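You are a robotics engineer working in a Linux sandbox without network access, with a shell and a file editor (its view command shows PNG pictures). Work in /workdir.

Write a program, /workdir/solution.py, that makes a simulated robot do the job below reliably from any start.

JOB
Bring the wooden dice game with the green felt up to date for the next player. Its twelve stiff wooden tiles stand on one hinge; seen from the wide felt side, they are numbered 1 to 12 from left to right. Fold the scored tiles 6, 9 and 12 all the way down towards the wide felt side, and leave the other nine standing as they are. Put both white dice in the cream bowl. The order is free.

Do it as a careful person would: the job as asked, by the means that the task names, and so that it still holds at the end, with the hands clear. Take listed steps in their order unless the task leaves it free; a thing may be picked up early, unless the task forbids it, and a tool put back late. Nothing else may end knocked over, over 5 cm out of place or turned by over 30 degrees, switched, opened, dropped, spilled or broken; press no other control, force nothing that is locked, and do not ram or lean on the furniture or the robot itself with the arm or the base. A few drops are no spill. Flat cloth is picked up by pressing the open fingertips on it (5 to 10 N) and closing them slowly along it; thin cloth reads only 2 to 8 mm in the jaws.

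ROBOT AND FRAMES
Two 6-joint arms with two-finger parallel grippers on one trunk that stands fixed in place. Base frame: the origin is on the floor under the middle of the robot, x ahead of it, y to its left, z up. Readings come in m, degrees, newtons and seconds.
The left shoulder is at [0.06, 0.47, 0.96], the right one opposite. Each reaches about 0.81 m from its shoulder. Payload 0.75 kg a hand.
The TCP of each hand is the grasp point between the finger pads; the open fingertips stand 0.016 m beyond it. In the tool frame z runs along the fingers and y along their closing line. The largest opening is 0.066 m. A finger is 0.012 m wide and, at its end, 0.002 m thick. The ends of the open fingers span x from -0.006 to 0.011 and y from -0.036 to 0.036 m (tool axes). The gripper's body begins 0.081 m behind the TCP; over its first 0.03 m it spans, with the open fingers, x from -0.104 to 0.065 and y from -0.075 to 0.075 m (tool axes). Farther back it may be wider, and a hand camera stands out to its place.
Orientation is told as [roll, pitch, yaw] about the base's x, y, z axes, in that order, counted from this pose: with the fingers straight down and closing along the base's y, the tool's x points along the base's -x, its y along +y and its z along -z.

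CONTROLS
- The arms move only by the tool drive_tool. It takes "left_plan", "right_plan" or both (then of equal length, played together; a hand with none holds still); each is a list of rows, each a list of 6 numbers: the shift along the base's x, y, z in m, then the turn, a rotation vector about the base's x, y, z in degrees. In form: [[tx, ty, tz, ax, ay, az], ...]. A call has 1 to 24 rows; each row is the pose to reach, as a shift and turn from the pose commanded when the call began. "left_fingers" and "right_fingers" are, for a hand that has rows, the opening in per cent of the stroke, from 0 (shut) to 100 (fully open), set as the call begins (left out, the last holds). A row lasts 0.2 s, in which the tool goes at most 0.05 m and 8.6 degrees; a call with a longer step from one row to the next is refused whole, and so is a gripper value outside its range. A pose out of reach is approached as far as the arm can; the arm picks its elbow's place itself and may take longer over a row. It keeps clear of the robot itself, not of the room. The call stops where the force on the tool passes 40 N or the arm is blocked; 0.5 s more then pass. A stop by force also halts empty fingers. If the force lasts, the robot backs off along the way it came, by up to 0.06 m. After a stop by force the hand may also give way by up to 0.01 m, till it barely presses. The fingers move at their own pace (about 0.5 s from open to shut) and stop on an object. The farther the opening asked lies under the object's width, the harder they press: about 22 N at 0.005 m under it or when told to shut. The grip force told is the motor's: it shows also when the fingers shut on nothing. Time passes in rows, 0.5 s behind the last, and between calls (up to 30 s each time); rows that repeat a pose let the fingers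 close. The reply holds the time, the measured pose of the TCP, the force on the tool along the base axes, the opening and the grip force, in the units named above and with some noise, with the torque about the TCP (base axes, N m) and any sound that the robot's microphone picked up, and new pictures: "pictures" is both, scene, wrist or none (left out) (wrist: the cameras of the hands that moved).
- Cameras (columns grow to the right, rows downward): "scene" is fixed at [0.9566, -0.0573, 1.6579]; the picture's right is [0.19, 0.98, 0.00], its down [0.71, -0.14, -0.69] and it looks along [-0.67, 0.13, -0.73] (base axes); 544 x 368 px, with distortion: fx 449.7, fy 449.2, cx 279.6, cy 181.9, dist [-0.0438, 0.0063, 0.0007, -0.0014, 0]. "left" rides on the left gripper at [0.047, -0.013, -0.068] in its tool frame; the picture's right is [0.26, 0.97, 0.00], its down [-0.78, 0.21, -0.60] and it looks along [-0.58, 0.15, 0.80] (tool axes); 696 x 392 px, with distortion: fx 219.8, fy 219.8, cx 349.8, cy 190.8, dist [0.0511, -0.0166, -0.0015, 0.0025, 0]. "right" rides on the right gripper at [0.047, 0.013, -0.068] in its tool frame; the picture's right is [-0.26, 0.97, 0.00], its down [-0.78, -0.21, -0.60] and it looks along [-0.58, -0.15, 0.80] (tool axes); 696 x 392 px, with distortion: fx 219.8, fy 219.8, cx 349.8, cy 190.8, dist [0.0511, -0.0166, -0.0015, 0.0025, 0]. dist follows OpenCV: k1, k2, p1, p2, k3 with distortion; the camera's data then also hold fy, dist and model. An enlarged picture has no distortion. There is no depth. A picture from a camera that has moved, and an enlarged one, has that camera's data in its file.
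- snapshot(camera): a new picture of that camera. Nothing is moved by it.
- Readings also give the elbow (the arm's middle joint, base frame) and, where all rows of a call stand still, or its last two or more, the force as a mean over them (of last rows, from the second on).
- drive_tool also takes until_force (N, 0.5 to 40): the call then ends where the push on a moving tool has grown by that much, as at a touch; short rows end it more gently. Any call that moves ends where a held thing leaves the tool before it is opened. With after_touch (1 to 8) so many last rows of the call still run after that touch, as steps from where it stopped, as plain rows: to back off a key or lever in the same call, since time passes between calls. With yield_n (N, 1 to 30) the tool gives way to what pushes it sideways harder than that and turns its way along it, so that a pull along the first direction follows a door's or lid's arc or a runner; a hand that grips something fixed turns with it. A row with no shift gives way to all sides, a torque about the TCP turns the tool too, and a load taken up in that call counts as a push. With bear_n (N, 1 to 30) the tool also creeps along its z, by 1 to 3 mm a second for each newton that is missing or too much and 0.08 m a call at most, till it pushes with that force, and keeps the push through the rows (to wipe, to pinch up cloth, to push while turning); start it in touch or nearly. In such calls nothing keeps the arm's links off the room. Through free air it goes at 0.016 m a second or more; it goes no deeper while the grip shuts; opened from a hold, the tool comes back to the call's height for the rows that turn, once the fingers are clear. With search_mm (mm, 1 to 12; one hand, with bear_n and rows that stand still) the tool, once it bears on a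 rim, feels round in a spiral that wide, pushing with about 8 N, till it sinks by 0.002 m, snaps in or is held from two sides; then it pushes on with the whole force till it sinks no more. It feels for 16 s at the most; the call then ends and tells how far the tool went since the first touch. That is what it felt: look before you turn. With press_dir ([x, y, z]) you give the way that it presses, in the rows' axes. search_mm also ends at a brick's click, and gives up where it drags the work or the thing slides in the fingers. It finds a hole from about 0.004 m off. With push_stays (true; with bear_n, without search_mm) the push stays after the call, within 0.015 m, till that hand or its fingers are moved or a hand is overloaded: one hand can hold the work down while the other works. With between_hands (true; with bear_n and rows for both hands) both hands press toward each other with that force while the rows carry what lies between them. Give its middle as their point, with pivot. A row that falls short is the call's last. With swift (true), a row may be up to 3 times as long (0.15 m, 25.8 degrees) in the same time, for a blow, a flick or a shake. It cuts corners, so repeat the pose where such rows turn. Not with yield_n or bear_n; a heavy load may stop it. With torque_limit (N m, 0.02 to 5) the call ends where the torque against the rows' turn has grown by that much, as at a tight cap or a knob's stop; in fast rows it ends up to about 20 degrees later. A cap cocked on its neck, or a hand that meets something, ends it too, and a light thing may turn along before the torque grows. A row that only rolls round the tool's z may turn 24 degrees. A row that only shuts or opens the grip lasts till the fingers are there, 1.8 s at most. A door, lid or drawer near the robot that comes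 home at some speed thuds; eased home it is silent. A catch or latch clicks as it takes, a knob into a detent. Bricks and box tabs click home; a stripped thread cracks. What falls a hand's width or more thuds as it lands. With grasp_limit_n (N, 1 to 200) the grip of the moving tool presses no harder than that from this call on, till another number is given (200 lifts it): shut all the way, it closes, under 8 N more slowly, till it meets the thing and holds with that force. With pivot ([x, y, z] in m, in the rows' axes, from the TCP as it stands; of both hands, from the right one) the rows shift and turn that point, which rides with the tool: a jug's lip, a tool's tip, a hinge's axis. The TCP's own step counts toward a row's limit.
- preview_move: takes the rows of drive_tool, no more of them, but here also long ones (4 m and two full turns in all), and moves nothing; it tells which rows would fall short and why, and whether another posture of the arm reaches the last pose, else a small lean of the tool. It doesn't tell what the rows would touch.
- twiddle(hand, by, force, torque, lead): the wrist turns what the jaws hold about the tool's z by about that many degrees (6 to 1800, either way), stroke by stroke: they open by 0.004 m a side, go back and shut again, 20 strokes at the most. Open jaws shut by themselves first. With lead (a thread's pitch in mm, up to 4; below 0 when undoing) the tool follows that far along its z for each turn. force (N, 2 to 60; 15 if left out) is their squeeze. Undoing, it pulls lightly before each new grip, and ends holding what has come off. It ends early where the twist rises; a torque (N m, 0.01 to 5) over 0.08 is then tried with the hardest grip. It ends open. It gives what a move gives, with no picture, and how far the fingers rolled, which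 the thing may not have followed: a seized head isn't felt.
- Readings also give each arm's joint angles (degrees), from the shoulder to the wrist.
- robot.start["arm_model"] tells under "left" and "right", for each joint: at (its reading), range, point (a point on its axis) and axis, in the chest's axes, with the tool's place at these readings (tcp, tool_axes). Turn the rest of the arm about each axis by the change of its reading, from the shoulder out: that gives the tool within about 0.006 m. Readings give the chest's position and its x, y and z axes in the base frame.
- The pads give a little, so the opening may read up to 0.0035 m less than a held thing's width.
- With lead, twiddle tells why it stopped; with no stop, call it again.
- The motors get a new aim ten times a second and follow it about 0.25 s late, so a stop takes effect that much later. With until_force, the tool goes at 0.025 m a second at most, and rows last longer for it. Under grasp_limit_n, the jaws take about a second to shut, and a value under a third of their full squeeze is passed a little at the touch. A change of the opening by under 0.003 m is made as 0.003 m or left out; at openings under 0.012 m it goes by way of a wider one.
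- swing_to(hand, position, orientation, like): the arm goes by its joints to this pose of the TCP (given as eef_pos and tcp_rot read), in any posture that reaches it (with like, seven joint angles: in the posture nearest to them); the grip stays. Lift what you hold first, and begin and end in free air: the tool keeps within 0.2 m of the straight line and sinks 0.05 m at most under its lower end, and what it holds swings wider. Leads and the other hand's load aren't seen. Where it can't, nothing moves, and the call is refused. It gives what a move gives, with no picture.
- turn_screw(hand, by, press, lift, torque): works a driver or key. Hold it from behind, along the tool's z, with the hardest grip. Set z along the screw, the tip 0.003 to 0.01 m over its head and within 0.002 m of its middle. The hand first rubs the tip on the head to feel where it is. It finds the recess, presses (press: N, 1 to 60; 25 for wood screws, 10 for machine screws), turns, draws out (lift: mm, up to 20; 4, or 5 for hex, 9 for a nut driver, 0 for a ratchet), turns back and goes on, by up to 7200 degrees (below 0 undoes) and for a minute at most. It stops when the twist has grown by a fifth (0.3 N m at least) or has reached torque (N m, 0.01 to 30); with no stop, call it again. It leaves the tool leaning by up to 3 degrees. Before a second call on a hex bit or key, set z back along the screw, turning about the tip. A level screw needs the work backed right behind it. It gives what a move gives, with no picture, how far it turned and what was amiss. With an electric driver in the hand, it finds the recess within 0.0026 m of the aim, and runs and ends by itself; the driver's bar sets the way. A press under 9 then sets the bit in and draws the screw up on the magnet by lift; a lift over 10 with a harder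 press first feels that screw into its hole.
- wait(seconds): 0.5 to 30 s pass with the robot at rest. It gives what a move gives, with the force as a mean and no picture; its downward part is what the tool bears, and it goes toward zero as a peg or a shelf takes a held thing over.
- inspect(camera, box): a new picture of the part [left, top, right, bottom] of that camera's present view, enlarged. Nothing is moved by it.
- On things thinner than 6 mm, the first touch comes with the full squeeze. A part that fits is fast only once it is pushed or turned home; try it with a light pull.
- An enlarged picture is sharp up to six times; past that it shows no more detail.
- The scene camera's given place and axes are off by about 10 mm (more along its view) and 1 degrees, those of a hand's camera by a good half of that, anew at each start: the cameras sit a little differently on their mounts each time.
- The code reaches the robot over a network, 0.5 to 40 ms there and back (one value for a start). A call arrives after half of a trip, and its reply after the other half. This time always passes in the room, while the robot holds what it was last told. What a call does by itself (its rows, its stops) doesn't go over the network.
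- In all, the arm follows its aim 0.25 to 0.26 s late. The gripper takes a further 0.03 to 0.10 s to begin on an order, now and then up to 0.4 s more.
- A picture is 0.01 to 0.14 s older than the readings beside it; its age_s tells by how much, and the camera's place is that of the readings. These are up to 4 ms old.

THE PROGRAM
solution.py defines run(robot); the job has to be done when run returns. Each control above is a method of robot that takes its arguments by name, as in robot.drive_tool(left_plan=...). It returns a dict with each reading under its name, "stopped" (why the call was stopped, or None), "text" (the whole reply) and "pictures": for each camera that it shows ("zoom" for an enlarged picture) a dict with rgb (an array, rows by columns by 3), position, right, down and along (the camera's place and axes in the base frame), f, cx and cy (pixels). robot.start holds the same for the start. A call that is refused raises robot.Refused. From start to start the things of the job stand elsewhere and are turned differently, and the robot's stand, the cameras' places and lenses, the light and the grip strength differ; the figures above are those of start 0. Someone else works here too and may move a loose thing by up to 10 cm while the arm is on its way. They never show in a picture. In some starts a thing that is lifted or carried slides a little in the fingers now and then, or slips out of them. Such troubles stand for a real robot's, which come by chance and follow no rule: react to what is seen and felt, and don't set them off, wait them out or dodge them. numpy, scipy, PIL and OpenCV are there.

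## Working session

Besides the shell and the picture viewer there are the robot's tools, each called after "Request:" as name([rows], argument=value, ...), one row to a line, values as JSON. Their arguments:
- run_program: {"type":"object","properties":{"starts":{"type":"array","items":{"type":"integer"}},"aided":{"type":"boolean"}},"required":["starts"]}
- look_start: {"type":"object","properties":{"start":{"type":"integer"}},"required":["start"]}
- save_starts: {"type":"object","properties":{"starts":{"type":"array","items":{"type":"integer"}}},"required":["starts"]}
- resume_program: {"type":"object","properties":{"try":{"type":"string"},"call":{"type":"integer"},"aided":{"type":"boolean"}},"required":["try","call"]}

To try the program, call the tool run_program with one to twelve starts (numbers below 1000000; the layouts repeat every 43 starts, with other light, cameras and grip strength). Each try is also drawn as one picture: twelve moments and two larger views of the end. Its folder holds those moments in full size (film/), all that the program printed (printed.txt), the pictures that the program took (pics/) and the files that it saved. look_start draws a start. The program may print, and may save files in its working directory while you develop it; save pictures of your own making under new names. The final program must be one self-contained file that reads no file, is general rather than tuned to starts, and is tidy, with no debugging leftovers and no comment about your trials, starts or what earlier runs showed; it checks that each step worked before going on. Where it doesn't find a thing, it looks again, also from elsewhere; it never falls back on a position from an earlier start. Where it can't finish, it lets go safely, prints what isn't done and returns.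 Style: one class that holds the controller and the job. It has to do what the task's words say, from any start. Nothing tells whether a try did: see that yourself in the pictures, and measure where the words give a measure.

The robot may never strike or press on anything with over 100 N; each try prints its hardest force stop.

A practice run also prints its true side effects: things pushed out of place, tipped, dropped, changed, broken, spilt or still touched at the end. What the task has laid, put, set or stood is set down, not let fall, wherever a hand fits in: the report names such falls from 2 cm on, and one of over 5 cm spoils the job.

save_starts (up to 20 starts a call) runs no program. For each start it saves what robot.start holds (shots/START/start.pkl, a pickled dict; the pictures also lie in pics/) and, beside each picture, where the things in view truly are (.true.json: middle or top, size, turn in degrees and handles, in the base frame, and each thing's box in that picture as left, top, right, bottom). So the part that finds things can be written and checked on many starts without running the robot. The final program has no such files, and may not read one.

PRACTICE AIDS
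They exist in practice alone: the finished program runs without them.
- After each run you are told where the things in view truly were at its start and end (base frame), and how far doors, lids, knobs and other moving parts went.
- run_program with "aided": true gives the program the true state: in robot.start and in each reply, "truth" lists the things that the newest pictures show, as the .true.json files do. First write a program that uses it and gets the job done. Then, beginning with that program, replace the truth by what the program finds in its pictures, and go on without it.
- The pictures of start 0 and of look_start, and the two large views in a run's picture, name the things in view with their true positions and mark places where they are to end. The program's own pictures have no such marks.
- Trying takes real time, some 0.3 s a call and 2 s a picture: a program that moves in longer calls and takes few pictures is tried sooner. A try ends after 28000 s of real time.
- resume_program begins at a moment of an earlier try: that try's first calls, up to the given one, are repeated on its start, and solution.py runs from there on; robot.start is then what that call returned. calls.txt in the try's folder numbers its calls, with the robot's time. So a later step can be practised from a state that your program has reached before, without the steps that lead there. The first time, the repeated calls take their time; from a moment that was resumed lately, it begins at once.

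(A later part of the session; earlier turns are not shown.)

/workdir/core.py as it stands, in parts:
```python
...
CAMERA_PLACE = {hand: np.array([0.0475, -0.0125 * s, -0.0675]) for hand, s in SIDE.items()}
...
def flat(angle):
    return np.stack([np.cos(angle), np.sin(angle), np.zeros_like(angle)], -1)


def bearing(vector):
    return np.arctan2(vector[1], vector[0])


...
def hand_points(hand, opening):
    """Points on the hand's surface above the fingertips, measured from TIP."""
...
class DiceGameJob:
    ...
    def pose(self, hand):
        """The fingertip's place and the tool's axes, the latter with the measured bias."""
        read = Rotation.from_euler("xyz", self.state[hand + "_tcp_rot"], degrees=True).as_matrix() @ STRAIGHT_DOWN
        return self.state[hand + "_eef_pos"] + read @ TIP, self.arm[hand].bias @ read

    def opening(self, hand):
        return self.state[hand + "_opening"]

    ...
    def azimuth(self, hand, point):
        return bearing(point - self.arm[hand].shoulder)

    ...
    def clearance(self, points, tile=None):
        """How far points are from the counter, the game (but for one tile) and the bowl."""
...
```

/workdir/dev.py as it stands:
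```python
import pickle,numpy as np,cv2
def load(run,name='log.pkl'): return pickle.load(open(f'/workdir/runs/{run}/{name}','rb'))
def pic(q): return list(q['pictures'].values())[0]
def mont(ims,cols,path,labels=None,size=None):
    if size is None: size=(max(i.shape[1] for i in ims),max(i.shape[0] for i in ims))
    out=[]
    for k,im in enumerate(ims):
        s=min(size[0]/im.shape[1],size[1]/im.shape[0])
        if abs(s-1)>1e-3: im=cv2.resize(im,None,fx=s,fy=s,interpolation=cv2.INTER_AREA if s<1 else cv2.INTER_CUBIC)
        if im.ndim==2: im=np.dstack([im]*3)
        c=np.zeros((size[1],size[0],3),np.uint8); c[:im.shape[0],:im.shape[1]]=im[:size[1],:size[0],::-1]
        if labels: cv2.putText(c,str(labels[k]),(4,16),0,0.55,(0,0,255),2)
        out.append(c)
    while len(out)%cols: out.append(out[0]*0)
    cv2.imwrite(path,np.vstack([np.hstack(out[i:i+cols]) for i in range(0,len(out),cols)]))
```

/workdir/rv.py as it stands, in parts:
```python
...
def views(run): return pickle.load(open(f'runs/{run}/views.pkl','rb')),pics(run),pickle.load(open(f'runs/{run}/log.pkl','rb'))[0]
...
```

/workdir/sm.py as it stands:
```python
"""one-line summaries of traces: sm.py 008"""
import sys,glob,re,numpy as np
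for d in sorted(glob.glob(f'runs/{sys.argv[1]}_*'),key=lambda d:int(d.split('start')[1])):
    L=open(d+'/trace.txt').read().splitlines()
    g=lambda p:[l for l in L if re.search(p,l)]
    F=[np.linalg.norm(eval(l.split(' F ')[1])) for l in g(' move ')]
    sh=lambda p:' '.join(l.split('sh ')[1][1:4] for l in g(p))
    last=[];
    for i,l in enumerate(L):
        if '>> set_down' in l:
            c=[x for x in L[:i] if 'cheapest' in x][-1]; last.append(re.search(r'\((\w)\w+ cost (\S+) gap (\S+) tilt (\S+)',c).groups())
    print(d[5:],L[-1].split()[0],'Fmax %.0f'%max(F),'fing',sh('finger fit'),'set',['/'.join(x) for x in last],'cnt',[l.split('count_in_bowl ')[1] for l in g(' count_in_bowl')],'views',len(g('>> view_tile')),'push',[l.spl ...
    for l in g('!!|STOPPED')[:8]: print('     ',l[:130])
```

```bash
cd /workdir && python3 sm.py 022; grep -n -B14 -A8 STOPPED runs/022_start99/trace.txt | cut -c1-170
```

```text
022_start86 175/44 Fmax 34 fing .00 .93 set ['l/3.6/0.0/24', 'l/5.5/0.0/21'] cnt ['1 -> 1', '2 -> 2'] views 5 push ['12', '9', '6'] failfit b0 g0 d1 reads 5
022_start87 174/52 Fmax 33 fing .00 .79 set ['r/1.5/0.0/21', 'r/2.9/0.0/15'] cnt ['1 -> 1', '2 -> 2'] views 5 push ['12', '9', '6'] failfit b0 g0 d4 reads 6
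022_start88 194/50 Fmax 33 fing .00 .87 set ['l/17.2/0.0/45', 'l/19.7/0.0/42'] cnt ['1 -> 1', '2 -> 2'] views 5 push ['12', '9', '6'] failfit b3 g0 d1 reads 5
022_start89 165/46 Fmax 29 fing .00 .94 set ['r/4.2/0.0/27', 'r/6.9/0.0/24'] cnt ['1 -> 1', '2 -> 2'] views 5 push ['12', '9', '6'] failfit b0 g0 d2 reads 6
022_start96 165/44 Fmax 30 fing .00 .88 set ['r/0.7/0.0/12', 'l/6.6/0.0/24'] cnt ['1 -> 1', '2 -> 2'] views 5 push ['12', '9', '6'] failfit b0 g0 d0 reads 5
022_start98 201/57 Fmax 33 fing .00 .99 set ['l/3.3/0.0/24', 'r/22.9/0.0/0', 'l/6.6/0.0/21'] cnt ['1 -> 1', '2 -> 2'] views 5 push ['12', '9', '6'] failfit b1 g0 d6 reads 6
022_start99 225/64 Fmax 36 fing .00 .94 set ['l/6.4/0.0/33', 'r/17.7/0.0/16', 'l/9.4/0.0/27'] cnt ['1 -> 1', '2 -> 2'] views 5 push ['12', '9', '6'] failfit b0 g0 d9 reads 5
      111/40 !! pick RuntimeError('the die is not where it was seen')
      148/51 STOPPED stopped in row 2 (left hand): the force on the tool passed its limit at 40 N (the readings
022_start103 184/46 Fmax 36 fing .96 .91 set ['l/0.8/0.0/12', 'l/3.3/0.0/18'] cnt ['1 -> 1', '2 -> 2'] views 6 push ['12', '9', '6'] failfit b0 g0 d1 reads 7
022_start104 204/55 Fmax 34 fing .90 .94 set ['l/7.6/0.0/36', 'l/12.7/0.0/33'] cnt ['1 -> 1', '2 -> 2'] views 5 push ['12', '9', '6'] failfit b1 g0 d4 reads 5
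      31/13 !! pick RuntimeError('the die is not where it was seen')
022_start106 201/63 Fmax 36 fing .00 .87 set ['l/8.5/0.0/36', 'l/17.8/0.0/36'] cnt ['1 -> 1', '2 -> 2'] views 5 push ['12', '9', '6'] failfit b0 g0 d18 reads 5
022_start109 183/47 Fmax 35 fing .96 .78 set ['l/4.8/0.0/27', 'l/7.7/0.0/24'] cnt ['1 -> 1', '2 -> 2'] views 6 push ['12', '9', '6'] failfit b0 g0 d2 reads 6
022_start113 194/51 Fmax 35 fing .00 .78 set ['l/2.9/0.0/24', 'l/3.5/0.0/24'] cnt ['1 -> 1', '2 -> 2'] views 5 push ['12', '9', '6'] failfit b6 g0 d1 reads 5
239-139/50 pips_in_bowl [[-1, -5], [5, -1], [6, -5], [6, -9], [12, -5], [19, -17]]
240-139/50 cheapest plan(left cost 9.4 gap 0.0 tilt 27 head -40 end [0.5618, 0.0451, 0.9465])
241-140/50       steer l [-0.0, 12.0, 5.0] miss [-0.4, 0.1, 0.1]
242-140/50 move left [0.5264, 0.0751, 1.0377] err [-0.5, 0.0, 0.1] el 42 F [-23.0, 18.0, -12.0]
243-141/50       steer l [14.0, -11.0, -34.0] miss [2.0, 0.3, 2.3]
244-141/50 move left [0.5396, 0.0639, 1.0037] err [2.0, 0.3, 2.3] el 40 F [-12.0, 10.0, -3.0]
245-143/51     rim_ou fit([0.5727, 0.0349, 0.92] yaw 0 skew [0.2, -0.2, -0.0] n 69 sh 0.96)
246-143/51 fit_bowl left True [0.5727, 0.0349, 0.92]
247-144/51       steer l [13.0, -14.0, -41.0] miss [-4.0, 0.9, -3.2]
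248-145/51       steer l [4.0, -1.0, 3.0] miss [-0.7, -0.1, -0.3]
249-145/51 move left [0.5551, 0.0498, 0.9649] err [-0.7, -0.1, -0.3] el 37 F [-27.0, 22.0, -8.0]
250-145/51 >> set_down left [0.5621, 0.0439, 0.947]
251-146/51       steer l [8.0, -6.0, -18.0] miss [1.2, 0.9, -1.5]
252-147/51       steer l [-1.0, -1.0, 1.0] miss [1.1, -0.3, -2.6]
253:148/51 STOPPED stopped in row 2 (left hand): the force on the tool passed its limit at 40 N (the readings
254-148/51       steer l [-1.0, 0.0, 3.0] miss [-1.3, -0.7, 1.6]
255-148/51 move left [0.5621, 0.0439, 0.947] err [-1.3, -0.6, 1.6] el 34 F [-22.0, 16.0, -8.0]
256-149/51 grip left 0.028 0.0278
257-151/51       steer l [-12.0, 10.0, 43.0] miss [-0.9, 0.9, 2.5]
258-151/51 move left [0.523, 0.0755, 1.0377] err [-0.9, 0.9, 2.5] el 43 F [15.0, -12.0, 3.0]
259-152/51       steer l [8.0, -6.0, 10.0] miss [1.9, -1.0, -0.2]
260-152/51 move left [0.5308, 0.0705, 1.05] err [1.9, -1.0, -0.2] el 34 F [-22.0, 18.0, -11.0]
261-153/51 grip left 0.066 0.0659
```

```bash
cd /workdir && awk '/>> put_in_bowl/{p=1} /count_in_bowl/{print; p=0} p' runs/022_start88/trace.txt | cut -c1-170
```

```text
49/18 >> put_in_bowl left
49/18 cheapest plan(left cost 17.6 gap 0.0 tilt 45 head -42 end [0.5888, -0.013, 0.947])
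50/18       steer l [-12.0, -142.0, -4.0] miss [-2.5, -0.0, 0.7]
50/18 move left [0.5224, 0.0477, 1.037] err [-3.0, -0.3, 0.6] el 65 F [8.0, -6.0, 5.0]
52/19     rim_ou fit([0.5901, 0.007, 0.907] yaw 0 skew [0.5, 0.6, -0.0] n 92 sh 0.91)
52/19 fit_bowl left True [0.5901, 0.007, 0.907]
53/20 pips_in_bowl []
53/20 cheapest plan(left cost 17.2 gap 0.0 tilt 45 head -41 end [0.5986, -0.0003, 0.9349])
54/20       steer l [2.0, 20.0, -0.0] miss [1.6, -2.0, -3.0]
54/20 move left [0.5216, 0.0669, 1.037] err [1.6, -2.0, -3.0] el 68 F [17.0, -17.0, 3.0]
55/20       steer l [24.0, -20.0, -31.0] miss [-1.2, 3.2, -2.3]
56/20       steer l [1.0, -3.0, 2.0] miss [0.1, -0.5, -0.4]
56/20 move left [0.5472, 0.0445, 1.003] err [0.1, -0.5, -0.4] el 61 F [-17.0, 15.0, -5.0]
58/21     rim_ou fit([0.5912, 0.0032, 0.9065] yaw -0 skew [0.6, -1.0, -0.0] n 59 sh 0.72)
58/21 fit_bowl left True [0.5912, 0.0032, 0.9065]
59/21       steer l [41.0, -39.0, -54.0] miss [-2.3, 0.9, -2.6]
60/21       steer l [2.0, -1.0, 3.0] miss [-0.3, -0.6, -1.5]
60/21 move left [0.5889, 0.0051, 0.9485] err [-0.3, -0.6, -1.5] el 41 F [-24.0, 22.0, -4.0]
60/21 >> set_down left [0.5996, -0.0042, 0.9343]
61/21       steer l [11.0, -9.0, -13.0] miss [0.2, -0.8, 7.1]
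62/21       steer l [-0.0, 1.0, -7.0] miss [0.5, 2.2, -5.0]
63/21       steer l [-1.0, -2.0, 5.0] miss [1.3, 1.3, -3.8]
63/21 move left [0.5996, -0.0042, 0.9343] err [1.3, 1.3, -3.8] el 33 F [-9.0, 10.0, 1.0]
64/21 grip left 0.028 0.0278
66/21       steer l [-20.0, 20.0, 58.0] miss [0.2, -2.8, 2.4]
66/21 move left [0.5636, 0.0293, 1.037] err [0.2, -2.8, 2.4] el 42 F [22.0, -20.0, 5.0]
67/21       steer l [-13.0, 12.0, -2.0] miss [-0.7, 0.7, -2.5]
67/21 move left [0.5498, 0.0395, 1.0365] err [-0.7, 0.7, -2.5] el 42 F [6.0, -7.0, -4.0]
68/21 grip left 0.066 0.066
70/22     rim_ou fit([0.5801, 0.0114, 0.9089] yaw 0 skew [-0.7, 0.8, 0.0] n 84 sh 0.92)
70/22 fit_bowl left True [0.5801, 0.0114, 0.9089]
71/23 pips_in_bowl [[-2, 0], [-1, -5], [2, 3], [-1, -10], [12, -14]]
71/23 count_in_bowl 1 -> 1
98/31 >> put_in_bowl left
98/31 cheapest plan(left cost 13.8 gap 0.0 tilt 42 head -41 end [0.5884, 0.0042, 0.9326])
99/31       steer l [129.0, 9.0, -4.0] miss [-1.4, 0.4, -3.4]
99/31 move left [0.5178, 0.0664, 1.037] err [-1.0, 0.9, -3.5] el 65 F [10.0, -11.0, 7.0]
101/32     rim_ou fit([0.5796, 0.0123, 0.9085] yaw 0 skew [0.2, 0.4, 0.0] n 86 sh 0.96)
101/32 fit_bowl left True [0.5796, 0.0123, 0.9085]
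102/33 pips_in_bowl [[-3, 1], [-1, -5], [0, -11], [14, -16]]
102/33 cheapest plan(left cost 19.6 gap 0.0 tilt 42 head -41 end [0.5879, 0.0051, 0.9361])
102/33 move left [0.5197, 0.0651, 1.037] err [-2.1, 2.5, -3.3] el 65 F [7.0, -7.0, 4.0]
103/33       steer l [25.0, -23.0, -31.0] miss [-0.7, 0.9, -2.3]
103/33 move left [0.5427, 0.0449, 1.003] err [-0.7, 0.9, -2.3] el 58 F [-18.0, 15.0, -4.0]
105/34     rim_ou fit([0.5764, 0.0184, 0.9147] yaw -0 skew [1.8, -0.6, -0.0] n 41 sh 0.53)
105/34     rim_ou fit([0.5802, 0.0114, 0.9078] yaw 0 skew [-0.2, -0.2, 0.0] n 53 sh 0.68)
105/34     rim_ou fit([0.5802, 0.0114, 0.9078] yaw 0 skew [-0.2, -0.2, -0.0] n 53 sh 0.68)
105/34     rim_ou fit([0.5712, 0.0314, 0.9213] yaw -0 skew [2.0, 1.2, -0.0] n 31 sh 0.40)
105/34     rim_ou fit([0.5701, 0.0299, 0.9136] yaw -0 skew [-1.9, -0.5, 0.0] n 20 sh 0.25)
105/34     rim_ou fit([0.5731, 0.0261, 0.9199] yaw -0 skew [2.7, 0.2, -0.0] n 36 sh 0.47)
105/34 fit_bowl left False [0.5796, 0.0123, 0.9085]
106/34       steer l [-4.0, 3.0, 37.0] miss [2.5, -0.5, -0.5]
106/34 move left [0.5388, 0.0483, 1.037] err [2.5, -0.5, -0.5] el 52 F [-1.0, -0.0, -9.0]
107/34       steer l [-22.0, 17.0, 1.0] miss [0.8, 0.9, 2.6]
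107/34 move left [0.5197, 0.0651, 1.037] err [0.8, 0.9, 2.6] el 63 F [20.0, -16.0, 6.0]
109/35     rim_ou fit([0.5794, 0.0123, 0.9084] yaw 0 skew [-0.1, 0.0, -0.0] n 90 sh 0.95)
109/35 fit_bowl left True [0.5794, 0.0123, 0.9084]
110/36 pips_in_bowl [[-3, 1], [-1, -5], [0, -10], [13, -15]]
110/36 cheapest plan(left cost 19.7 gap 0.0 tilt 42 head -41 end [0.5876, 0.005, 0.936])
110/36 move left [0.5194, 0.0651, 1.037] err [0.3, 1.8, 2.1] el 63 F [21.0, -17.0, 6.0]
111/36       steer l [23.0, -22.0, -36.0] miss [-2.0, 0.4, -1.4]
111/36 move left [0.5424, 0.0449, 1.003] err [-2.0, 0.4, -1.4] el 58 F [-17.0, 16.0, -5.0]
113/37     rim_ou fit([0.58, 0.0113, 0.9079] yaw 0 skew [-0.1, -0.2, -0.0] n 57 sh 0.72)
113/37 fit_bowl left True [0.58, 0.0113, 0.9079]
114/37       steer l [37.0, -32.0, -51.0] miss [-3.0, -0.4, -3.2]
115/37       steer l [3.0, 0.0, 3.0] miss [1.3, 0.1, -0.6]
115/37 move left [0.5782, 0.0129, 0.9504] err [1.3, 0.1, -0.6] el 41 F [-24.0, 21.0, -6.0]
115/37 >> set_down left [0.5883, 0.004, 0.9356]
116/37       steer l [9.0, -9.0, -14.0] miss [-1.3, 1.8, 5.5]
117/37       steer l [1.0, -2.0, -5.0] miss [2.2, -0.8, 5.2]
118/37       steer l [-2.0, 1.0, -5.0] miss [1.8, 0.0, 4.9]
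118/37 move left [0.5883, 0.004, 0.9356] err [1.8, 0.0, 4.9] el 35 F [20.0, -17.0, 17.0]
119/37 grip left 0.028 0.0278
120/37       steer l [-38.0, 33.0, 110.0] miss [2.6, -2.3, -5.5]
120/37 move left [0.5497, 0.0383, 1.037] err [2.6, -2.3, -5.5] el 40 F [1.0, -1.0, -9.0]
121/37       steer l [-13.0, 11.0, 7.0] miss [0.5, -2.4, 9.9]
122/37       steer l [-0.0, 2.0, -10.0] miss [-1.5, 0.2, 3.5]
122/37 move left [0.5388, 0.0477, 1.0379] err [-1.5, 0.2, 3.5] el 38 F [21.0, -20.0, 9.0]
123/37 grip left 0.066 0.066
125/38     rim_ou fit([0.57, 0.0199, 0.9103] yaw 0 skew [-0.1, 0.0, -0.0] n 91 sh 0.97)
125/38 fit_bowl left True [0.57, 0.0199, 0.9103]
126/39 pips_in_bowl [[2, -3], [2, -8], [9, -2], [3, -13], [13, -4], [14, -14], [28, -20]]
126/39 count_in_bowl 2 -> 2
```

```bash
cd /workdir && sed -n 1,75p runs/022_start88/trace.txt | grep -v steer | cut -c1-170; cat pv.py; cat ob.py | head -40
```

```text
0/0 grip left 0.066 0.066
2/1     finger fit([0.2952, 0.4743, 1.1927] yaw 180 skew [0.3, -0.1, 0.0] n 68 sh 1.00)
2/1 grip right 0.066 0.066
4/2     finger fit([0.2821, -0.2182, 1.1926] yaw -180 skew [-0.3, 0.1, 0.2] n 59 sh 0.87)
4/2 >> find_game
5/3     game_o fit([0.5632, -0.273, 0.9264] yaw -0 skew [-1.0, -1.1, -0.0] n 195 sh 0.98)
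5/3 grip right 0.066 0.066
7/3 move right [0.48, -0.29, 1.12] err [1.5, -0.2, 3.5] el 51 F [11.0, 5.0, 4.0]
9/4     game_o fit([0.5613, -0.2853, 0.9211] yaw -2 skew [0.1, 0.4, -0.0] n 229 sh 0.92)
9/4     game_o fit([0.5607, -0.2847, 0.9215] yaw -2 skew [-0.0, 0.3, 0.0] n 293 sh 0.92)
9/4     game_o fit([0.5583, -0.2794, 0.9206] yaw 178 skew [-1.1, -0.7, -0.0] n 172 sh 0.81)
9/4     game_o fit([0.5646, -0.2824, 0.9227] yaw 178 skew [-0.1, 1.3, -0.0] n 118 sh 0.57)
9/4     game_o fit([0.5586, -0.2756, 0.921] yaw 178 skew [-1.9, -0.6, -0.0] n 171 sh 0.81)
9/4     game_o fit([0.5643, -0.2836, 0.9226] yaw 178 skew [0.3, 1.3, -0.0] n 119 sh 0.57)
9/4     game_o fit([0.5579, -0.2838, 0.9204] yaw 178 skew [-0.2, -0.8, -0.0] n 171 sh 0.81)
9/4     game_o fit([0.5648, -0.2837, 0.9227] yaw 178 skew [-0.1, 1.4, -0.0] n 119 sh 0.57)
9/4     game_o fit([0.6099, -0.2925, 0.9278] yaw 179 skew [1.7, 6.2, -0.0] n 156 sh 0.96)
9/4     game_o fit([0.5919, -0.2828, 0.9177] yaw 179 skew [-0.9, 1.6, -0.0] n 119 sh 0.60)
9/4     game_o fit([0.5578, -0.2801, 0.9205] yaw 178 skew [-1.0, -0.9, -0.0] n 171 sh 0.81)
9/4     game_o fit([0.5651, -0.2822, 0.9229] yaw 178 skew [-0.2, 1.5, -0.0] n 118 sh 0.57)
9/4 fit_game True [0.5619, -0.2835, 0.922] -0.4529 bias [-0.1, -0.7, 1.1]
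9/4 >> find_bowl
10/5     rim_ou fit([0.5172, 0.4622, 0.9216] yaw 0 skew [-0.2, -0.3, 0.0] n 38 sh 0.32)
10/5     rim_ou fit([0.5195, 0.456, 0.9278] yaw 0 skew [-0.1, -0.3, -0.0] n 35 sh 0.29)
10/5     rim_ou fit([0.624, -0.0176, 0.928] yaw 0 skew [0.7, 0.8, 0.0] n 83 sh 0.69)
10/5     rim_ou fit([0.2771, 0.5321, 0.9278] yaw 0 skew [0.0, 0.1, -0.0] n 47 sh 0.39)
10/5     rim_ou fit([0.5645, 0.4685, 0.9164] yaw -0 skew [-0.2, 0.5, -0.0] n 41 sh 0.47)
10/5     rim_ou fit([0.5299, 0.4777, 0.9091] yaw -0 skew [-0.4, -0.3, -0.0] n 41 sh 0.41)
10/5 fit_bowl scene False None
11/5 move right [0.42, -0.28, 1.132] err [-1.3, 0.9, -1.7] el 54 F [20.0, 10.0, 13.0]
11/5 grip right 0.066 0.066
13/6     rim_ou fit([0.7215, -0.2518, 0.9103] yaw 0 skew [-0.8, 0.6, 0.0] n 38 sh 0.32)
13/6     rim_ou fit([0.7216, -0.2517, 0.9102] yaw 0 skew [-0.8, 0.6, 0.0] n 38 sh 0.32)
13/6     rim_ou fit([0.72, -0.1949, 0.9296] yaw -0 skew [0.5, 0.8, -0.0] n 39 sh 0.33)
13/6     rim_ou fit([0.5456, -0.2294, 0.922] yaw 0 skew [-0.0, 0.2, -0.0] n 26 sh 0.30)
13/6     rim_ou fit([0.5454, -0.2284, 0.9221] yaw -0 skew [0.0, 0.2, -0.0] n 26 sh 0.30)
13/6     rim_ou fit([0.5249, -0.3682, 0.917] yaw 0 skew [-0.5, -0.3, 0.0] n 16 sh 0.17)
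13/6 fit_bowl right False None
14/6 move right [0.42, -0.48, 1.132] err [-0.2, -1.4, 1.5] el 68 F [9.0, 0.0, 4.0]
14/6 grip right 0.066 0.066
16/7     rim_ou fit([0.7176, -0.3831, 0.9346] yaw 0 skew [0.1, -0.6, -0.0] n 17 sh 0.28)
16/7     rim_ou fit([0.5233, -0.3887, 0.9292] yaw -0 skew [-0.1, -0.4, -0.0] n 24 sh 0.29)
16/7     rim_ou fit([0.711, -0.373, 0.91] yaw -0 skew [0.0, 0.2, -0.0] n 12 sh 0.22)
16/7     rim_ou fit([0.5345, -0.2319, 0.9095] yaw -0 skew [-0.6, 0.7, -0.0] n 24 sh 0.34)
16/7 fit_bowl right False None
18/7 move right [0.4064, -0.0947, 1.132] err [0.3, 0.4, 3.4] el 44 F [7.0, 8.0, 2.0]
18/7 grip right 0.066 0.066
20/8     rim_ou fit([0.578, -0.0058, 0.9209] yaw 0 skew [-0.3, -0.2, 0.0] n 119 sh 0.99)
20/8 fit_bowl right True [0.578, -0.0058, 0.9209]
22/8 move right [0.5371, -0.0425, 1.0509] err [1.1, 1.0, 4.0] el 42 F [9.0, 7.0, -1.0]
22/8 grip right 0.066 0.066
24/9     rim_ou fit([0.5806, -0.0055, 0.9192] yaw 0 skew [0.6, 0.4, -0.0] n 110 sh 0.99)
24/9 fit_bowl right True [0.5806, -0.0055, 0.9192]
24/9 cheapest plan(left cost 13.7 gap 0.0 tilt 42 head -42 end [0.5887, -0.0129, 0.9429])
24/9 cheapest plan(right cost 12.6 gap 0.0 tilt 39 head 42 end [0.5887, 0.0018, 0.9387])
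24/9 >> find_dice [0.5806, -0.0055, 0.9192]
24/9 >> park left
24/9 move left [0.3, 0.4701, 1.1732] err [-2.0, 0.6, 0.4] el 82 F [-0.0, -2.0, 0.0]
24/9 >> park right
27/9 move right [0.3, -0.4699, 1.1768] err [-0.4, -0.9, -0.5] el 81 F [12.0, -1.0, 12.0]
29/11     die_ou fit([0.5649, 0.1707, 0.93] yaw 74 skew [-0.0, -0.0, 0.0] n 67 sh 0.93)
29/11 fit_die scene [0.566, 0.17, 0.93] True
29/11 cheapest plan(left cost 1.3 gap 0.0 tilt 16 head -16 end [0.566, 0.1704, 0.9256])
29/11 cheapest plan(right cost 2641.3 gap 0.0 tilt 40 head 52 end [0.5666, 0.173, 0.9265])
29/11 >> pick left fit([0.5649, 0.1707, 0.93] yaw 74 skew [-0.0, -0.0, 0.0] n 67 sh 0.93)
"""pv.py cols run:i,j,k [run:...]  -> v1.png of the program's pictures (numbers as in trace)"""
import glob,cv2,sys,os
from dev import *
def pics(run): return sorted((f for f in glob.glob(f'runs/{run}/pics/*.png') if not os.path.basename(f).startswith('000_')),key=lambda f:int(os.path.basename(f).split('_')[0]))
if __name__=='__main__':
    ims=[];lab=[]
    for a in sys.argv[2:]:
        run,ix=a.split(':'); fs=pics(run)
        for i in ix.split(','): ims.append(cv2.imread(fs[int(i)-1])[...,::-1]); lab.append(run[4:]+':'+i)
    c=int(sys.argv[1]); w=min(696,1500//c); mont(ims,c,'v1.png',lab,(w,w*392//696))
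import sys,rv,cv2,numpy as np,json
from core import *
from dev import mont
from plans import job
ims=[];lab=[]
for a in sys.argv[1:]:
    run,i=a.split(':'); j,v=rv.view(run,int(i)); b=job(int(run.split('start')[1])).bowl
    im=np.repeat((v.blue*255).astype(np.uint8)[...,None],3,2)
    ok=j.fit_bowl(v,j.bowl)
    for o,col in ((b,(255,0,0)),)+(((j.bowl,(0,255,0)),) if ok else ()):
        for p in project(v,o+BOWL_HEIGHT*UP+BOWL_RADIUS*flat(np.arange(60)*np.pi/30)).round().astype(int): cv2.circle(im,tuple(p),1,col,-1)
    ims.append(im[:240,130:560]); lab.append(a[4:]); print(a,ok,np.degrees(turn_of(v.bias)).round(1))
mont(ims,3,'v1.png',lab,(500,279))
```

```bash
cd /workdir && sed -n 76,125p runs/022_start88/trace.txt | grep -v steer | cut -c1-170; ./py ob.py 022_start88:19 022_start88:21 022_start88:22 022_start88:34 022_start88:38 022_start88:9
```

```text
29/11 cheapest plan(left cost 1.3 gap 0.0 tilt 16 head -16 end [0.566, 0.1704, 0.9256])
31/11 move left [0.5354, 0.1792, 1.037] err [2.1, -1.3, -0.6] el 46 F [-0.0, 0.0, -8.0]
31/11 grip left 0.066 0.066
34/13     die_ou fit([0.5421, 0.1843, 0.9258] yaw 75 skew [3.2, 2.0, -0.0] n 69 sh 0.96)
34/13 fit_die left [0.538, 0.19, 0.93] True
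35/14     die_ou fit([0.5566, 0.1863, 0.9306] yaw 74 skew [0.0, -0.0, 0.0] n 13 sh 0.18)
35/14 fit_die left [0.5649, 0.1707, 0.93] False
35/14 cheapest plan(left cost 1.2 gap 0.0 tilt 16 head -15 end [0.5433, 0.184, 0.9215])
36/14 grip left 0.044 0.0439
37/14 move left [0.5112, 0.1924, 1.037] err [-0.5, 0.4, -0.9] el 53 F [23.0, -16.0, 7.0]
39/14 move left [0.5339, 0.1864, 0.9552] err [0.5, 0.7, 0.1] el 61 F [-19.0, 13.0, -6.0]
42/16     die_ou fit([0.5445, 0.1848, 0.9251] yaw 75 skew [0.1, 0.5, 0.0] n 71 sh 0.99)
42/16 fit_die left [0.5421, 0.1843, 0.9258] True
43/16 move left [0.5425, 0.1853, 0.9323] err [-1.6, 0.1, -1.3] el 62 F [3.0, -3.0, 7.0]
46/18     die_ou fit([0.5451, 0.1848, 0.9244] yaw 75 skew [-0.2, 0.4, -0.0] n 71 sh 0.99)
46/18 fit_die left [0.5445, 0.1848, 0.9251] True
47/18 move left [0.5463, 0.1845, 0.92] err [0.3, -0.3, 0.8] el 61 F [-19.0, 12.0, -2.0]
48/18 grip left 0 0.015
49/18 move left [0.5266, 0.1961, 1.037] err [3.2, 0.0, 0.4] el 46 F [0.0, -0.0, -7.0]
49/18 >> put_in_bowl left
49/18 cheapest plan(left cost 17.6 gap 0.0 tilt 45 head -42 end [0.5888, -0.013, 0.947])
50/18 move left [0.5224, 0.0477, 1.037] err [-3.0, -0.3, 0.6] el 65 F [8.0, -6.0, 5.0]
52/19     rim_ou fit([0.5901, 0.007, 0.907] yaw 0 skew [0.5, 0.6, -0.0] n 92 sh 0.91)
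52/19 fit_bowl left True [0.5901, 0.007, 0.907]
53/20 pips_in_bowl []
53/20 cheapest plan(left cost 17.2 gap 0.0 tilt 45 head -41 end [0.5986, -0.0003, 0.9349])
54/20 move left [0.5216, 0.0669, 1.037] err [1.6, -2.0, -3.0] el 68 F [17.0, -17.0, 3.0]
56/20 move left [0.5472, 0.0445, 1.003] err [0.1, -0.5, -0.4] el 61 F [-17.0, 15.0, -5.0]
58/21     rim_ou fit([0.5912, 0.0032, 0.9065] yaw -0 skew [0.6, -1.0, -0.0] n 59 sh 0.72)
58/21 fit_bowl left True [0.5912, 0.0032, 0.9065]
60/21 move left [0.5889, 0.0051, 0.9485] err [-0.3, -0.6, -1.5] el 41 F [-24.0, 22.0, -4.0]
60/21 >> set_down left [0.5996, -0.0042, 0.9343]
63/21 move left [0.5996, -0.0042, 0.9343] err [1.3, 1.3, -3.8] el 33 F [-9.0, 10.0, 1.0]Traceback (most recent call last):
  File "/workdir/ob.py", line 7, in <module>
    run,i=a.split(':'); j,v=rv.view(run,int(i)); b=job(int(run.split('start')[1])).bowl
                                                   ~~~^^^^^^^^^^^^^^^^^^^^^^^^^^^^
  File "/workdir/plans.py", line 12, in job
    r=R(); r.start=pickle.load(open(f'shots/{s}/start.pkl','rb')); j=DiceGameJob(r)
                               ~~~~^^^^^^^^^^^^^^^^^^^^^^^^^^^^^
FileNotFoundError: [Errno 2] No such file or directory: 'shots/88/start.pkl'
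```

View /workdir/v1.png

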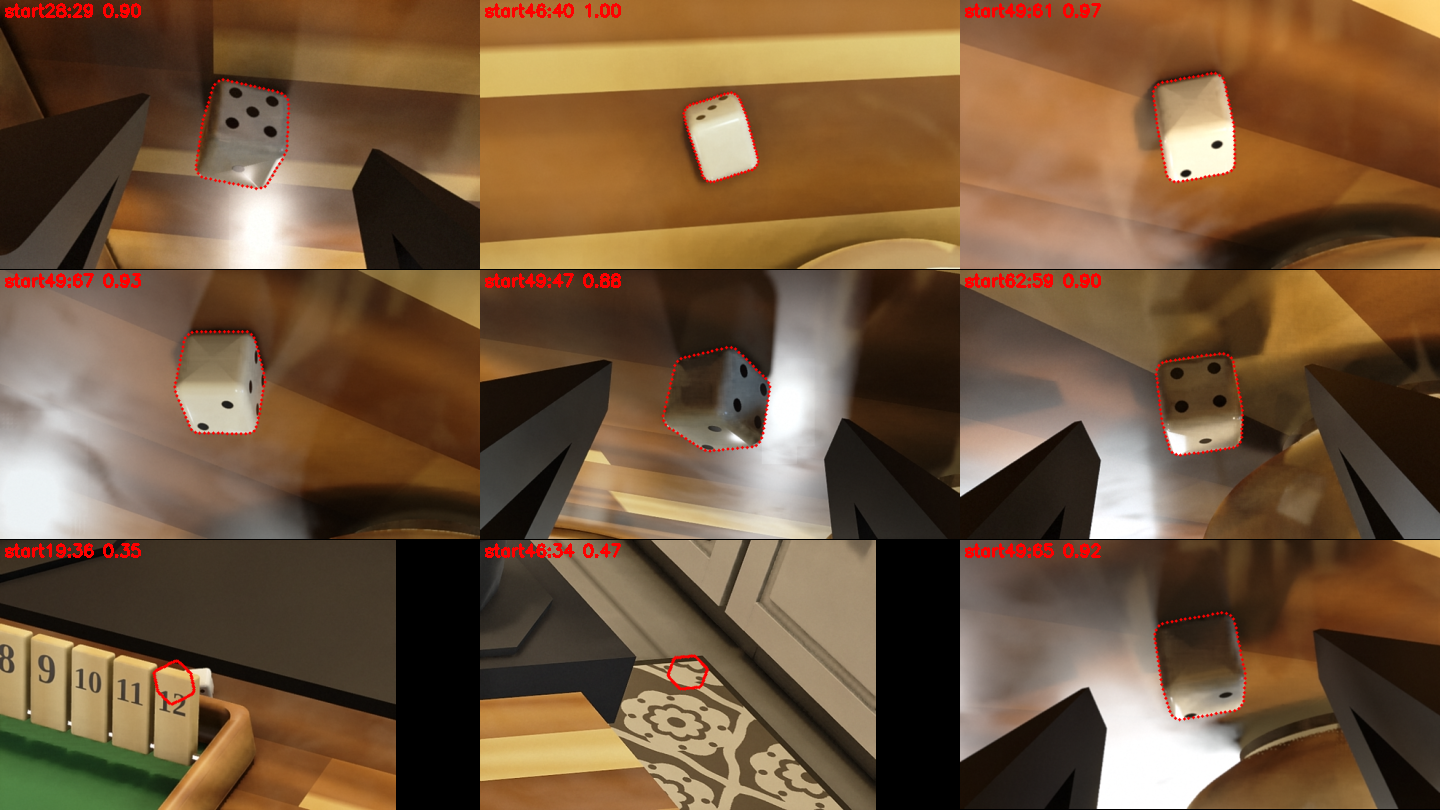

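```bash
cd /workdir && sed -i "s/job(int(run.split('start')\[1\]))/job(int(run.split('start')[1])%43)/" ob.py && ./py ob.py 022_start88:19 022_start88:21 022_start88:22 022_start88:34 022_start88:38 022_start88:9; cat plans.py
```

```text
022_start88:19 True [-3.2 -2.   0. ]
022_start88:21 True [-3.7 -2.7 -0. ]
022_start88:22 True [-4.3 -1.7  0. ]
022_start88:34 False [-3.8 -2.9 -0. ]
022_start88:38 True [-3.6 -2.8 -0. ]
022_start88:9 True [ 0.3 -0.5  1.1]
"""offline: planner costs on true layouts"""
import pickle,json,glob,numpy as np,sys
from core import *
class R: pass
def truth(s):
    T={}
    for f in glob.glob(f'shots/{s}/**/*.true.json',recursive=True):
        d=json.load(open(f))
        for t in (d if isinstance(d,list) else d['things']): T[(t['name'],tuple(t['centre']))]=t
    return list(T.values())
def job(s):
    r=R(); r.start=pickle.load(open(f'shots/{s}/start.pkl','rb')); j=DiceGameJob(r)
    for t in truth(s):
        m=np.array(t['centre'])
        if t['name']=='dice game': j.game=SimpleNamespace(origin=np.r_[m[:2],.92],rot=np.eye(3))
        if t['name']=='bowl': j.bowl=np.r_[m[:2],.92]
        if t['name']=='dice': j.dice.append(SimpleNamespace(origin=m,rot=turn(np.radians(t['yaw'])*UP)))
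    return j
if __name__=='__main__':
  tl=lambda p:np.degrees(np.arccos(-p.rot[2,2]))
  for s in range(30):
    j=job(s); o='%2d g%s b%s'%(s,np.round(j.game.origin[:2],2),np.round(j.bowl[:2],2))
    for n in SCORED: p=j.plan_stroke(n,FOLD_PATH); o+=' %s%.0f/%.0f'%(p.hand[0],p.cost,tl(p)); j.angles[n]=120
    o+=' |rel'
    for h in HANDS: p=j.plan_release(h); o+=' %s%.0f/%.0f/%.0f'%(h[0],min(p.cost,99),tl(p),p.gap*1000)
    for d in j.dice:
        o+=' |%s'%np.round(d.origin[:2],2)
        for h in HANDS: p=j.plan_pick(h,d); o+=' %s%.0f/%.0f'%(h[0],min(p.cost,99),p.gap*1000)
    print(o)
```

View /workdir/v1.png

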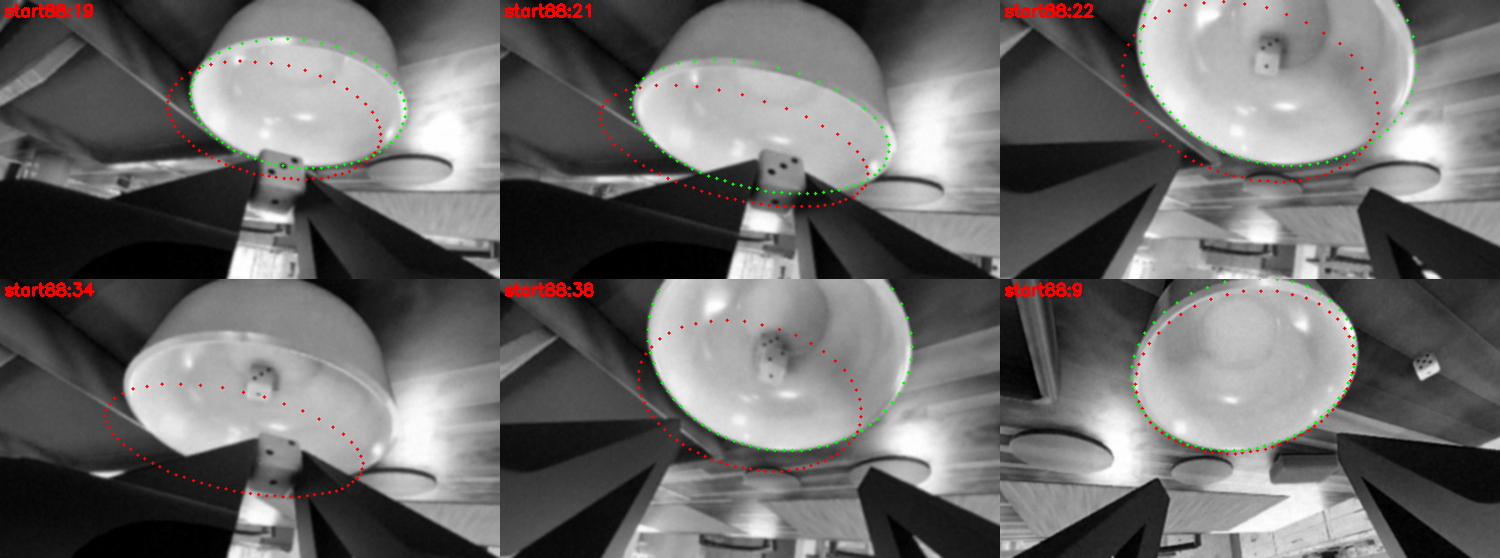

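```bash
cd /workdir && cat rv.py && cat > nud.py <<'EOF'
"""nudge of the bowl per set-down against the modelled gap of each part of the hand"""
import glob,pickle,re,sys,numpy as np
from core import *
import rv
rows=[]
for d in sorted(sum((glob.glob(f'runs/{r}_*') for r in sys.argv[1:]),[])):
    try: L=open(d+'/trace.txt').read().splitlines(); st,log=pickle.load(open(d+'/log.pkl','rb')); V=pickle.load(open(d+'/views.pkl','rb'))
    except Exception: continue
    for i,l in enumerate(L):
        if '>> set_down' not in l: continue
        prev=[x for x in L[:i] if '>> put_' in x][-1]
        if 'bowl' not in prev: continue
        hand=l.split()[3]; c0,p0=map(int,l.split()[0].split('/'))
        g=next((x for x in L[i:] if ' grip ' in x),None)
        nx=next((x for x in L[i:] if 'fit_bowl %s True'%hand in x),None)
        if not g or not nx: continue
        c1=int(g.split('/')[0])
        b0=np.array(eval([x for x in L[:i] if 'fit_bowl %s True'%hand in x][-1].split('True ')[1])); b1=np.array(eval(nx.split('True ')[1]))
        job=V[p0]['job']   # state just before the next picture
        j=DiceGameJob.__new__(DiceGameJob); j.__dict__.update(job); j.bowl=b0; j.game=None; j.counter=b0[2]-1
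        best=None
        for c in range(c0-2,c1+1):
            r=log[c-1][2]
            if hand+'_eef_pos' not in r: continue
            j.state=r; tip,rot=j.pose(hand); pts=hand_points(hand,j.opening(hand))
            gap=j.clearance(tip+pts@rot.T)
            nf=len(pts)-27-21-6
            cam=j.arm[hand].camera_place-CAMERA_PLACE[hand]
            gc=j.clearance(tip+(pts[nf:nf+27]+cam)@rot.T).min()
            v=np.array([gap[:nf].min(),gap[nf:nf+27].min(),gc,gap[nf+27:].min()])
            best=v if best is None else np.minimum(best,v)
        tilt=np.degrees(np.arccos(-rot[2,2])); az=j.azimuth(hand,b0)
        nudge=(b1-b0); tw=np.degrees(np.angle(np.exp(1j*(bearing(-rot[:,0])-az))))
        rows.append((d[5:],hand[0],tilt,tw,best*1000,-nudge@flat(az)*1000,nudge@flat(az+np.pi/2)*1000,(tip-b0)@flat(az)*1000,(tip-b0)[2]*1000,cam*1000))
for r in sorted(rows,key=lambda r:-r[2]):
    if r[2]>20: print('%-13s %s tilt %2.0f tw %3.0f gap f/cam/camcal/body %s nudge %5.1f side %4.1f  tip r %3.0f z %2.0f cam %s'%(r[0],r[1],r[2],r[3],np.round(r[4]).astype(int),*r[5:9],np.round(r[9]).astype(int)))
EOF
./py nud.py 016 017 018 019 020 021 022
```

```text
import pickle,cv2,numpy as np,core,functools
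from pv import pics
class R: pass
@functools.lru_cache(8)
def views(run): return pickle.load(open(f'runs/{run}/views.pkl','rb')),pics(run),pickle.load(open(f'runs/{run}/log.pkl','rb'))[0]
def view(run,i):
    import copy
    V,fs,st=views(run); v=copy.deepcopy(V[i-1]); r=R(); r.start=st; j=core.DiceGameJob(r); vars(j).update(v['job']); j.state=v['state']
    return j,j.make_view(v['camera'],dict(v['picture'],rgb=cv2.imread(fs[i-1])[...,::-1].copy()))
016_start2    l tilt 45 tw  -0 gap f/cam/camcal/body [ 1  3  6 16] nudge  16.5 side  0.8  tip r  11 z 26 cam [ 3  0 -1]
022_start88   l tilt 45 tw   0 gap f/cam/camcal/body [ 1  3 -8 15] nudge  13.8 side -1.2  tip r  12 z 26 cam [-6 -4  3]
019_start2    l tilt 45 tw   0 gap f/cam/camcal/body [ 0  4  7 15] nudge  13.4 side -1.8  tip r  10 z 25 cam [ 3  0 -1]
016_start2    l tilt 42 tw   0 gap f/cam/camcal/body [ 5  3  4 22] nudge   0.9 side -0.2  tip r  12 z 32 cam [ 3  0 -1]
019_start2    l tilt 42 tw  -0 gap f/cam/camcal/body [ 6  3  5 22] nudge   0.9 side  0.3  tip r  11 z 31 cam [ 3  0 -1]
022_start88   l tilt 41 tw   0 gap f/cam/camcal/body [ 0  3 -8 15] nudge  13.2 side -0.2  tip r   9 z 19 cam [-6 -4  3]
022_start106  l tilt 37 tw  -1 gap f/cam/camcal/body [ 5  8 11 28] nudge   1.0 side  0.9  tip r   9 z 30 cam [ 3  1 -4]
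022_start106  l tilt 36 tw  -0 gap f/cam/camcal/body [ 9  6  8 25] nudge   0.9 side  0.5  tip r  12 z 27 cam [ 3  1 -4]
022_start104  l tilt 36 tw  -0 gap f/cam/camcal/body [ 8  6  1 25] nudge   1.2 side -3.1  tip r  11 z 27 cam [-9 -1  4]
016_start20   l tilt 36 tw  -0 gap f/cam/camcal/body [ 3  6  5 26] nudge   1.7 side -0.1  tip r   8 z 26 cam [-5  0  4]
016_start20   l tilt 36 tw  -0 gap f/cam/camcal/body [ 7  5  1 24] nudge   1.0 side  0.3  tip r  10 z 25 cam [-5  0  4]
018_start22   l tilt 33 tw   0 gap f/cam/camcal/body [ 8  6  4 25] nudge   0.2 side  2.8  tip r  11 z 24 cam [-4  0  0]
017_start5    l tilt 33 tw   0 gap f/cam/camcal/body [ 8  3  3 22] nudge   3.7 side -2.4  tip r  12 z 19 cam [ 5 -1 -2]
019_start13   l tilt 33 tw  -0 gap f/cam/camcal/body [ 9  5  9 26] nudge   3.4 side -1.6  tip r  12 z 24 cam [ 1 -4 -4]
022_start104  l tilt 33 tw  29 gap f/cam/camcal/body [ 4 13 11 28] nudge  12.0 side -1.4  tip r   4 z 25 cam [-9 -1  4]
017_start13   l tilt 33 tw   0 gap f/cam/camcal/body [ 9  6 10 26] nudge   0.1 side -1.0  tip r  11 z 23 cam [ 1 -4 -4]
022_start99   l tilt 33 tw   0 gap f/cam/camcal/body [ 9  5  6 24] nudge   0.3 side -1.5  tip r  12 z 22 cam [ 5 -4 -3]
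021_start62   r tilt 33 tw  -0 gap f/cam/camcal/body [ 8  7  4 25] nudge   2.4 side  0.1  tip r  10 z 23 cam [5 3 0]
019_start15   l tilt 33 tw   0 gap f/cam/camcal/body [ 8  6  8 25] nudge   0.6 side  1.1  tip r  10 z 22 cam [ 8  3 -5]
018_start15   l tilt 33 tw  -0 gap f/cam/camcal/body [ 8  4  7 23] nudge   1.1 side  0.5  tip r  11 z 20 cam [ 8  3 -5]
019_start13   l tilt 31 tw  29 gap f/cam/camcal/body [ 7 18 22 32] nudge   0.7 side -0.2  tip r   4 z 28 cam [ 1 -4 -4]
018_start22   l tilt 31 tw  28 gap f/cam/camcal/body [ 6 18 19 33] nudge   1.2 side  2.5  tip r   3 z 28 cam [-4  0  0]
017_start5    l tilt 30 tw -29 gap f/cam/camcal/body [ 7 15 18 33] nudge   0.8 side -2.5  tip r   3 z 28 cam [ 5 -1 -2]
018_start15   l tilt 30 tw  28 gap f/cam/camcal/body [ 4 12 18 26] nudge   7.4 side  0.3  tip r   3 z 20 cam [ 8  3 -5]
017_start13   l tilt 28 tw  -0 gap f/cam/camcal/body [ 4 24 28 42] nudge   3.3 side -2.6  tip r -14 z 28 cam [ 1 -4 -4]
017_start9    l tilt 28 tw  -0 gap f/cam/camcal/body [ 6  8  1 29] nudge   0.3 side -1.8  tip r   7 z 20 cam [-2  0  9]
020_start46   r tilt 28 tw  -0 gap f/cam/camcal/body [ 6  5  4 28] nudge   1.1 side -3.4  tip r  10 z 18 cam [ 3 -1  5]
022_start89   r tilt 27 tw   0 gap f/cam/camcal/body [ 8  6 15 29] nudge   0.3 side -1.2  tip r   9 z 19 cam [  9   9 -10]
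022_start99   l tilt 27 tw  -0 gap f/cam/camcal/body [ 3 22 26 40] nudge   5.4 side -3.5  tip r -14 z 31 cam [ 5 -4 -3]
021_start49   l tilt 27 tw  -0 gap f/cam/camcal/body [ 6  7  7 28] nudge   0.4 side  1.3  tip r   7 z 17 cam [3 5 1]
019_start15   l tilt 27 tw   0 gap f/cam/camcal/body [ 3 18 24 37] nudge   0.4 side  0.3  tip r  -7 z 24 cam [ 8  3 -5]
020_start43   l tilt 27 tw   0 gap f/cam/camcal/body [ 6  6  3 28] nudge   0.3 side  0.0  tip r   9 z 18 cam [6 3 4]
020_start49   l tilt 27 tw  -0 gap f/cam/camcal/body [ 5  6  6 27] nudge   0.7 side  1.2  tip r   7 z 16 cam [3 5 1]
022_start109  l tilt 27 tw  -0 gap f/cam/camcal/body [ 5  6  2 27] nudge   0.8 side -1.0  tip r   6 z 18 cam [-6  0  4]
018_start16   l tilt 27 tw  -0 gap f/cam/camcal/body [ 7  6 13 27] nudge   1.6 side  4.2  tip r   8 z 18 cam [ 1  0 -7]
022_start86   l tilt 25 tw  -0 gap f/cam/camcal/body [ 9  8 10 32] nudge  -0.1 side -0.6  tip r  10 z 19 cam [ 1 11 -2]
018_start26   r tilt 25 tw  -0 gap f/cam/camcal/body [ 9  9 22 33] nudge   0.6 side -1.3  tip r   9 z 20 cam [  7   5 -13]
020_start54   l tilt 25 tw   1 gap f/cam/camcal/body [11  9 15 33] nudge  -0.1 side  2.2  tip r   8 z 20 cam [ 9 -5 -5]
022_start109  l tilt 24 tw   0 gap f/cam/camcal/body [ 2 23 18 40] nudge   0.4 side -0.6  tip r -12 z 28 cam [-6  0  4]
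018_start16   l tilt 24 tw  -0 gap f/cam/camcal/body [ 3 23 30 41] nudge   0.0 side  1.4  tip r -12 z 25 cam [ 1  0 -7]
022_start89   r tilt 24 tw  -0 gap f/cam/camcal/body [ 5 25 37 44] nudge   1.0 side -0.9  tip r -14 z 27 cam [  9   9 -10]
022_start98   l tilt 24 tw  -0 gap f/cam/camcal/body [ 9 11 18 34] nudge   0.7 side  2.4  tip r   7 z 21 cam [ 4  6 -6]
018_start19   r tilt 24 tw  -0 gap f/cam/camcal/body [ 6 25 16 43] nudge   0.5 side  0.1  tip r -13 z 27 cam [-10  -4  10]
022_start113  l tilt 24 tw  -0 gap f/cam/camcal/body [ 8  7  0 30] nudge   0.2 side  0.6  tip r   8 z 21 cam [0 2 7]
021_start49   l tilt 24 tw  -0 gap f/cam/camcal/body [ 3 23 24 41] nudge  -0.0 side  0.7  tip r -13 z 27 cam [3 5 1]
022_start96   l tilt 24 tw  27 gap f/cam/camcal/body [ 7 19 25 39] nudge   1.1 side  2.3  tip r   7 z 28 cam [ 3 -7 -6]
017_start12   l tilt 24 tw  -0 gap f/cam/camcal/body [ 9  9  9 32] nudge   0.3 side  1.9  tip r   8 z 20 cam [0 1 0]
022_start113  l tilt 24 tw   0 gap f/cam/camcal/body [ 7 10  3 33] nudge   0.9 side -0.0  tip r   5 z 19 cam [0 2 7]
017_start9    l tilt 21 tw   0 gap f/cam/camcal/body [ 7 26 18 45] nudge   1.2 side -0.8  tip r -13 z 26 cam [-2  0  9]
018_start29   l tilt 21 tw   0 gap f/cam/camcal/body [13  9  3 33] nudge   1.3 side -0.9  tip r  10 z 15 cam [-1 -2  7]
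017_start12   l tilt 21 tw  -0 gap f/cam/camcal/body [ 7 27 27 46] nudge   0.2 side  1.0  tip r -15 z 26 cam [0 1 0]
017_start14   l tilt 21 tw  -0 gap f/cam/camcal/body [10 14 11 38] nudge   0.9 side -1.0  tip r  35 z 19 cam [4 2 0]
022_start87   r tilt 21 tw  -0 gap f/cam/camcal/body [14  9  9 33] nudge   0.6 side  0.3  tip r  11 z 15 cam [ 5  5 -1]
018_start21   l tilt 21 tw   0 gap f/cam/camcal/body [ 6 26 31 45] nudge   0.1 side  0.9  tip r -14 z 26 cam [ 8  3 -3]
022_start86   l tilt 21 tw  -0 gap f/cam/camcal/body [ 7 26 28 45] nudge   0.2 side -0.5  tip r -15 z 27 cam [ 1 11 -2]
016_start1    r tilt 21 tw  -0 gap f/cam/camcal/body [14 10  1 34] nudge   0.5 side  0.7  tip r  10 z 16 cam [-12   0  12]
018_start24   l tilt 21 tw   0 gap f/cam/camcal/body [15 10 14 37] nudge   0.8 side  1.5  tip r  25 z 20 cam [ 5 -2 -7]
020_start46   r tilt 21 tw   0 gap f/cam/camcal/body [ 7 27 23 45] nudge   0.1 side -0.1  tip r -13 z 27 cam [ 3 -1  5]
020_start43   l tilt 21 tw   0 gap f/cam/camcal/body [ 6 25 23 44] nudge   0.3 side -0.6  tip r -14 z 26 cam [6 3 4]
022_start98   l tilt 21 tw   0 gap f/cam/camcal/body [ 7 27 34 46] nudge   0.3 side  1.4  tip r -15 z 27 cam [ 4  6 -6]
018_start21   l tilt 21 tw   0 gap f/cam/camcal/body [ 6  8 12 31] nudge   1.5 side  1.9  tip r   6 z 13 cam [ 8  3 -3]
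020_start54   l tilt 21 tw  -0 gap f/cam/camcal/body [ 6 26 34 45] nudge   0.6 side  0.9  tip r -15 z 25 cam [ 9 -5 -5]
018_start26   r tilt 20 tw   0 gap f/cam/camcal/body [ 4 25 38 43] nudge   0.3 side -0.9  tip r -17 z 23 cam [  7   5 -13]
```

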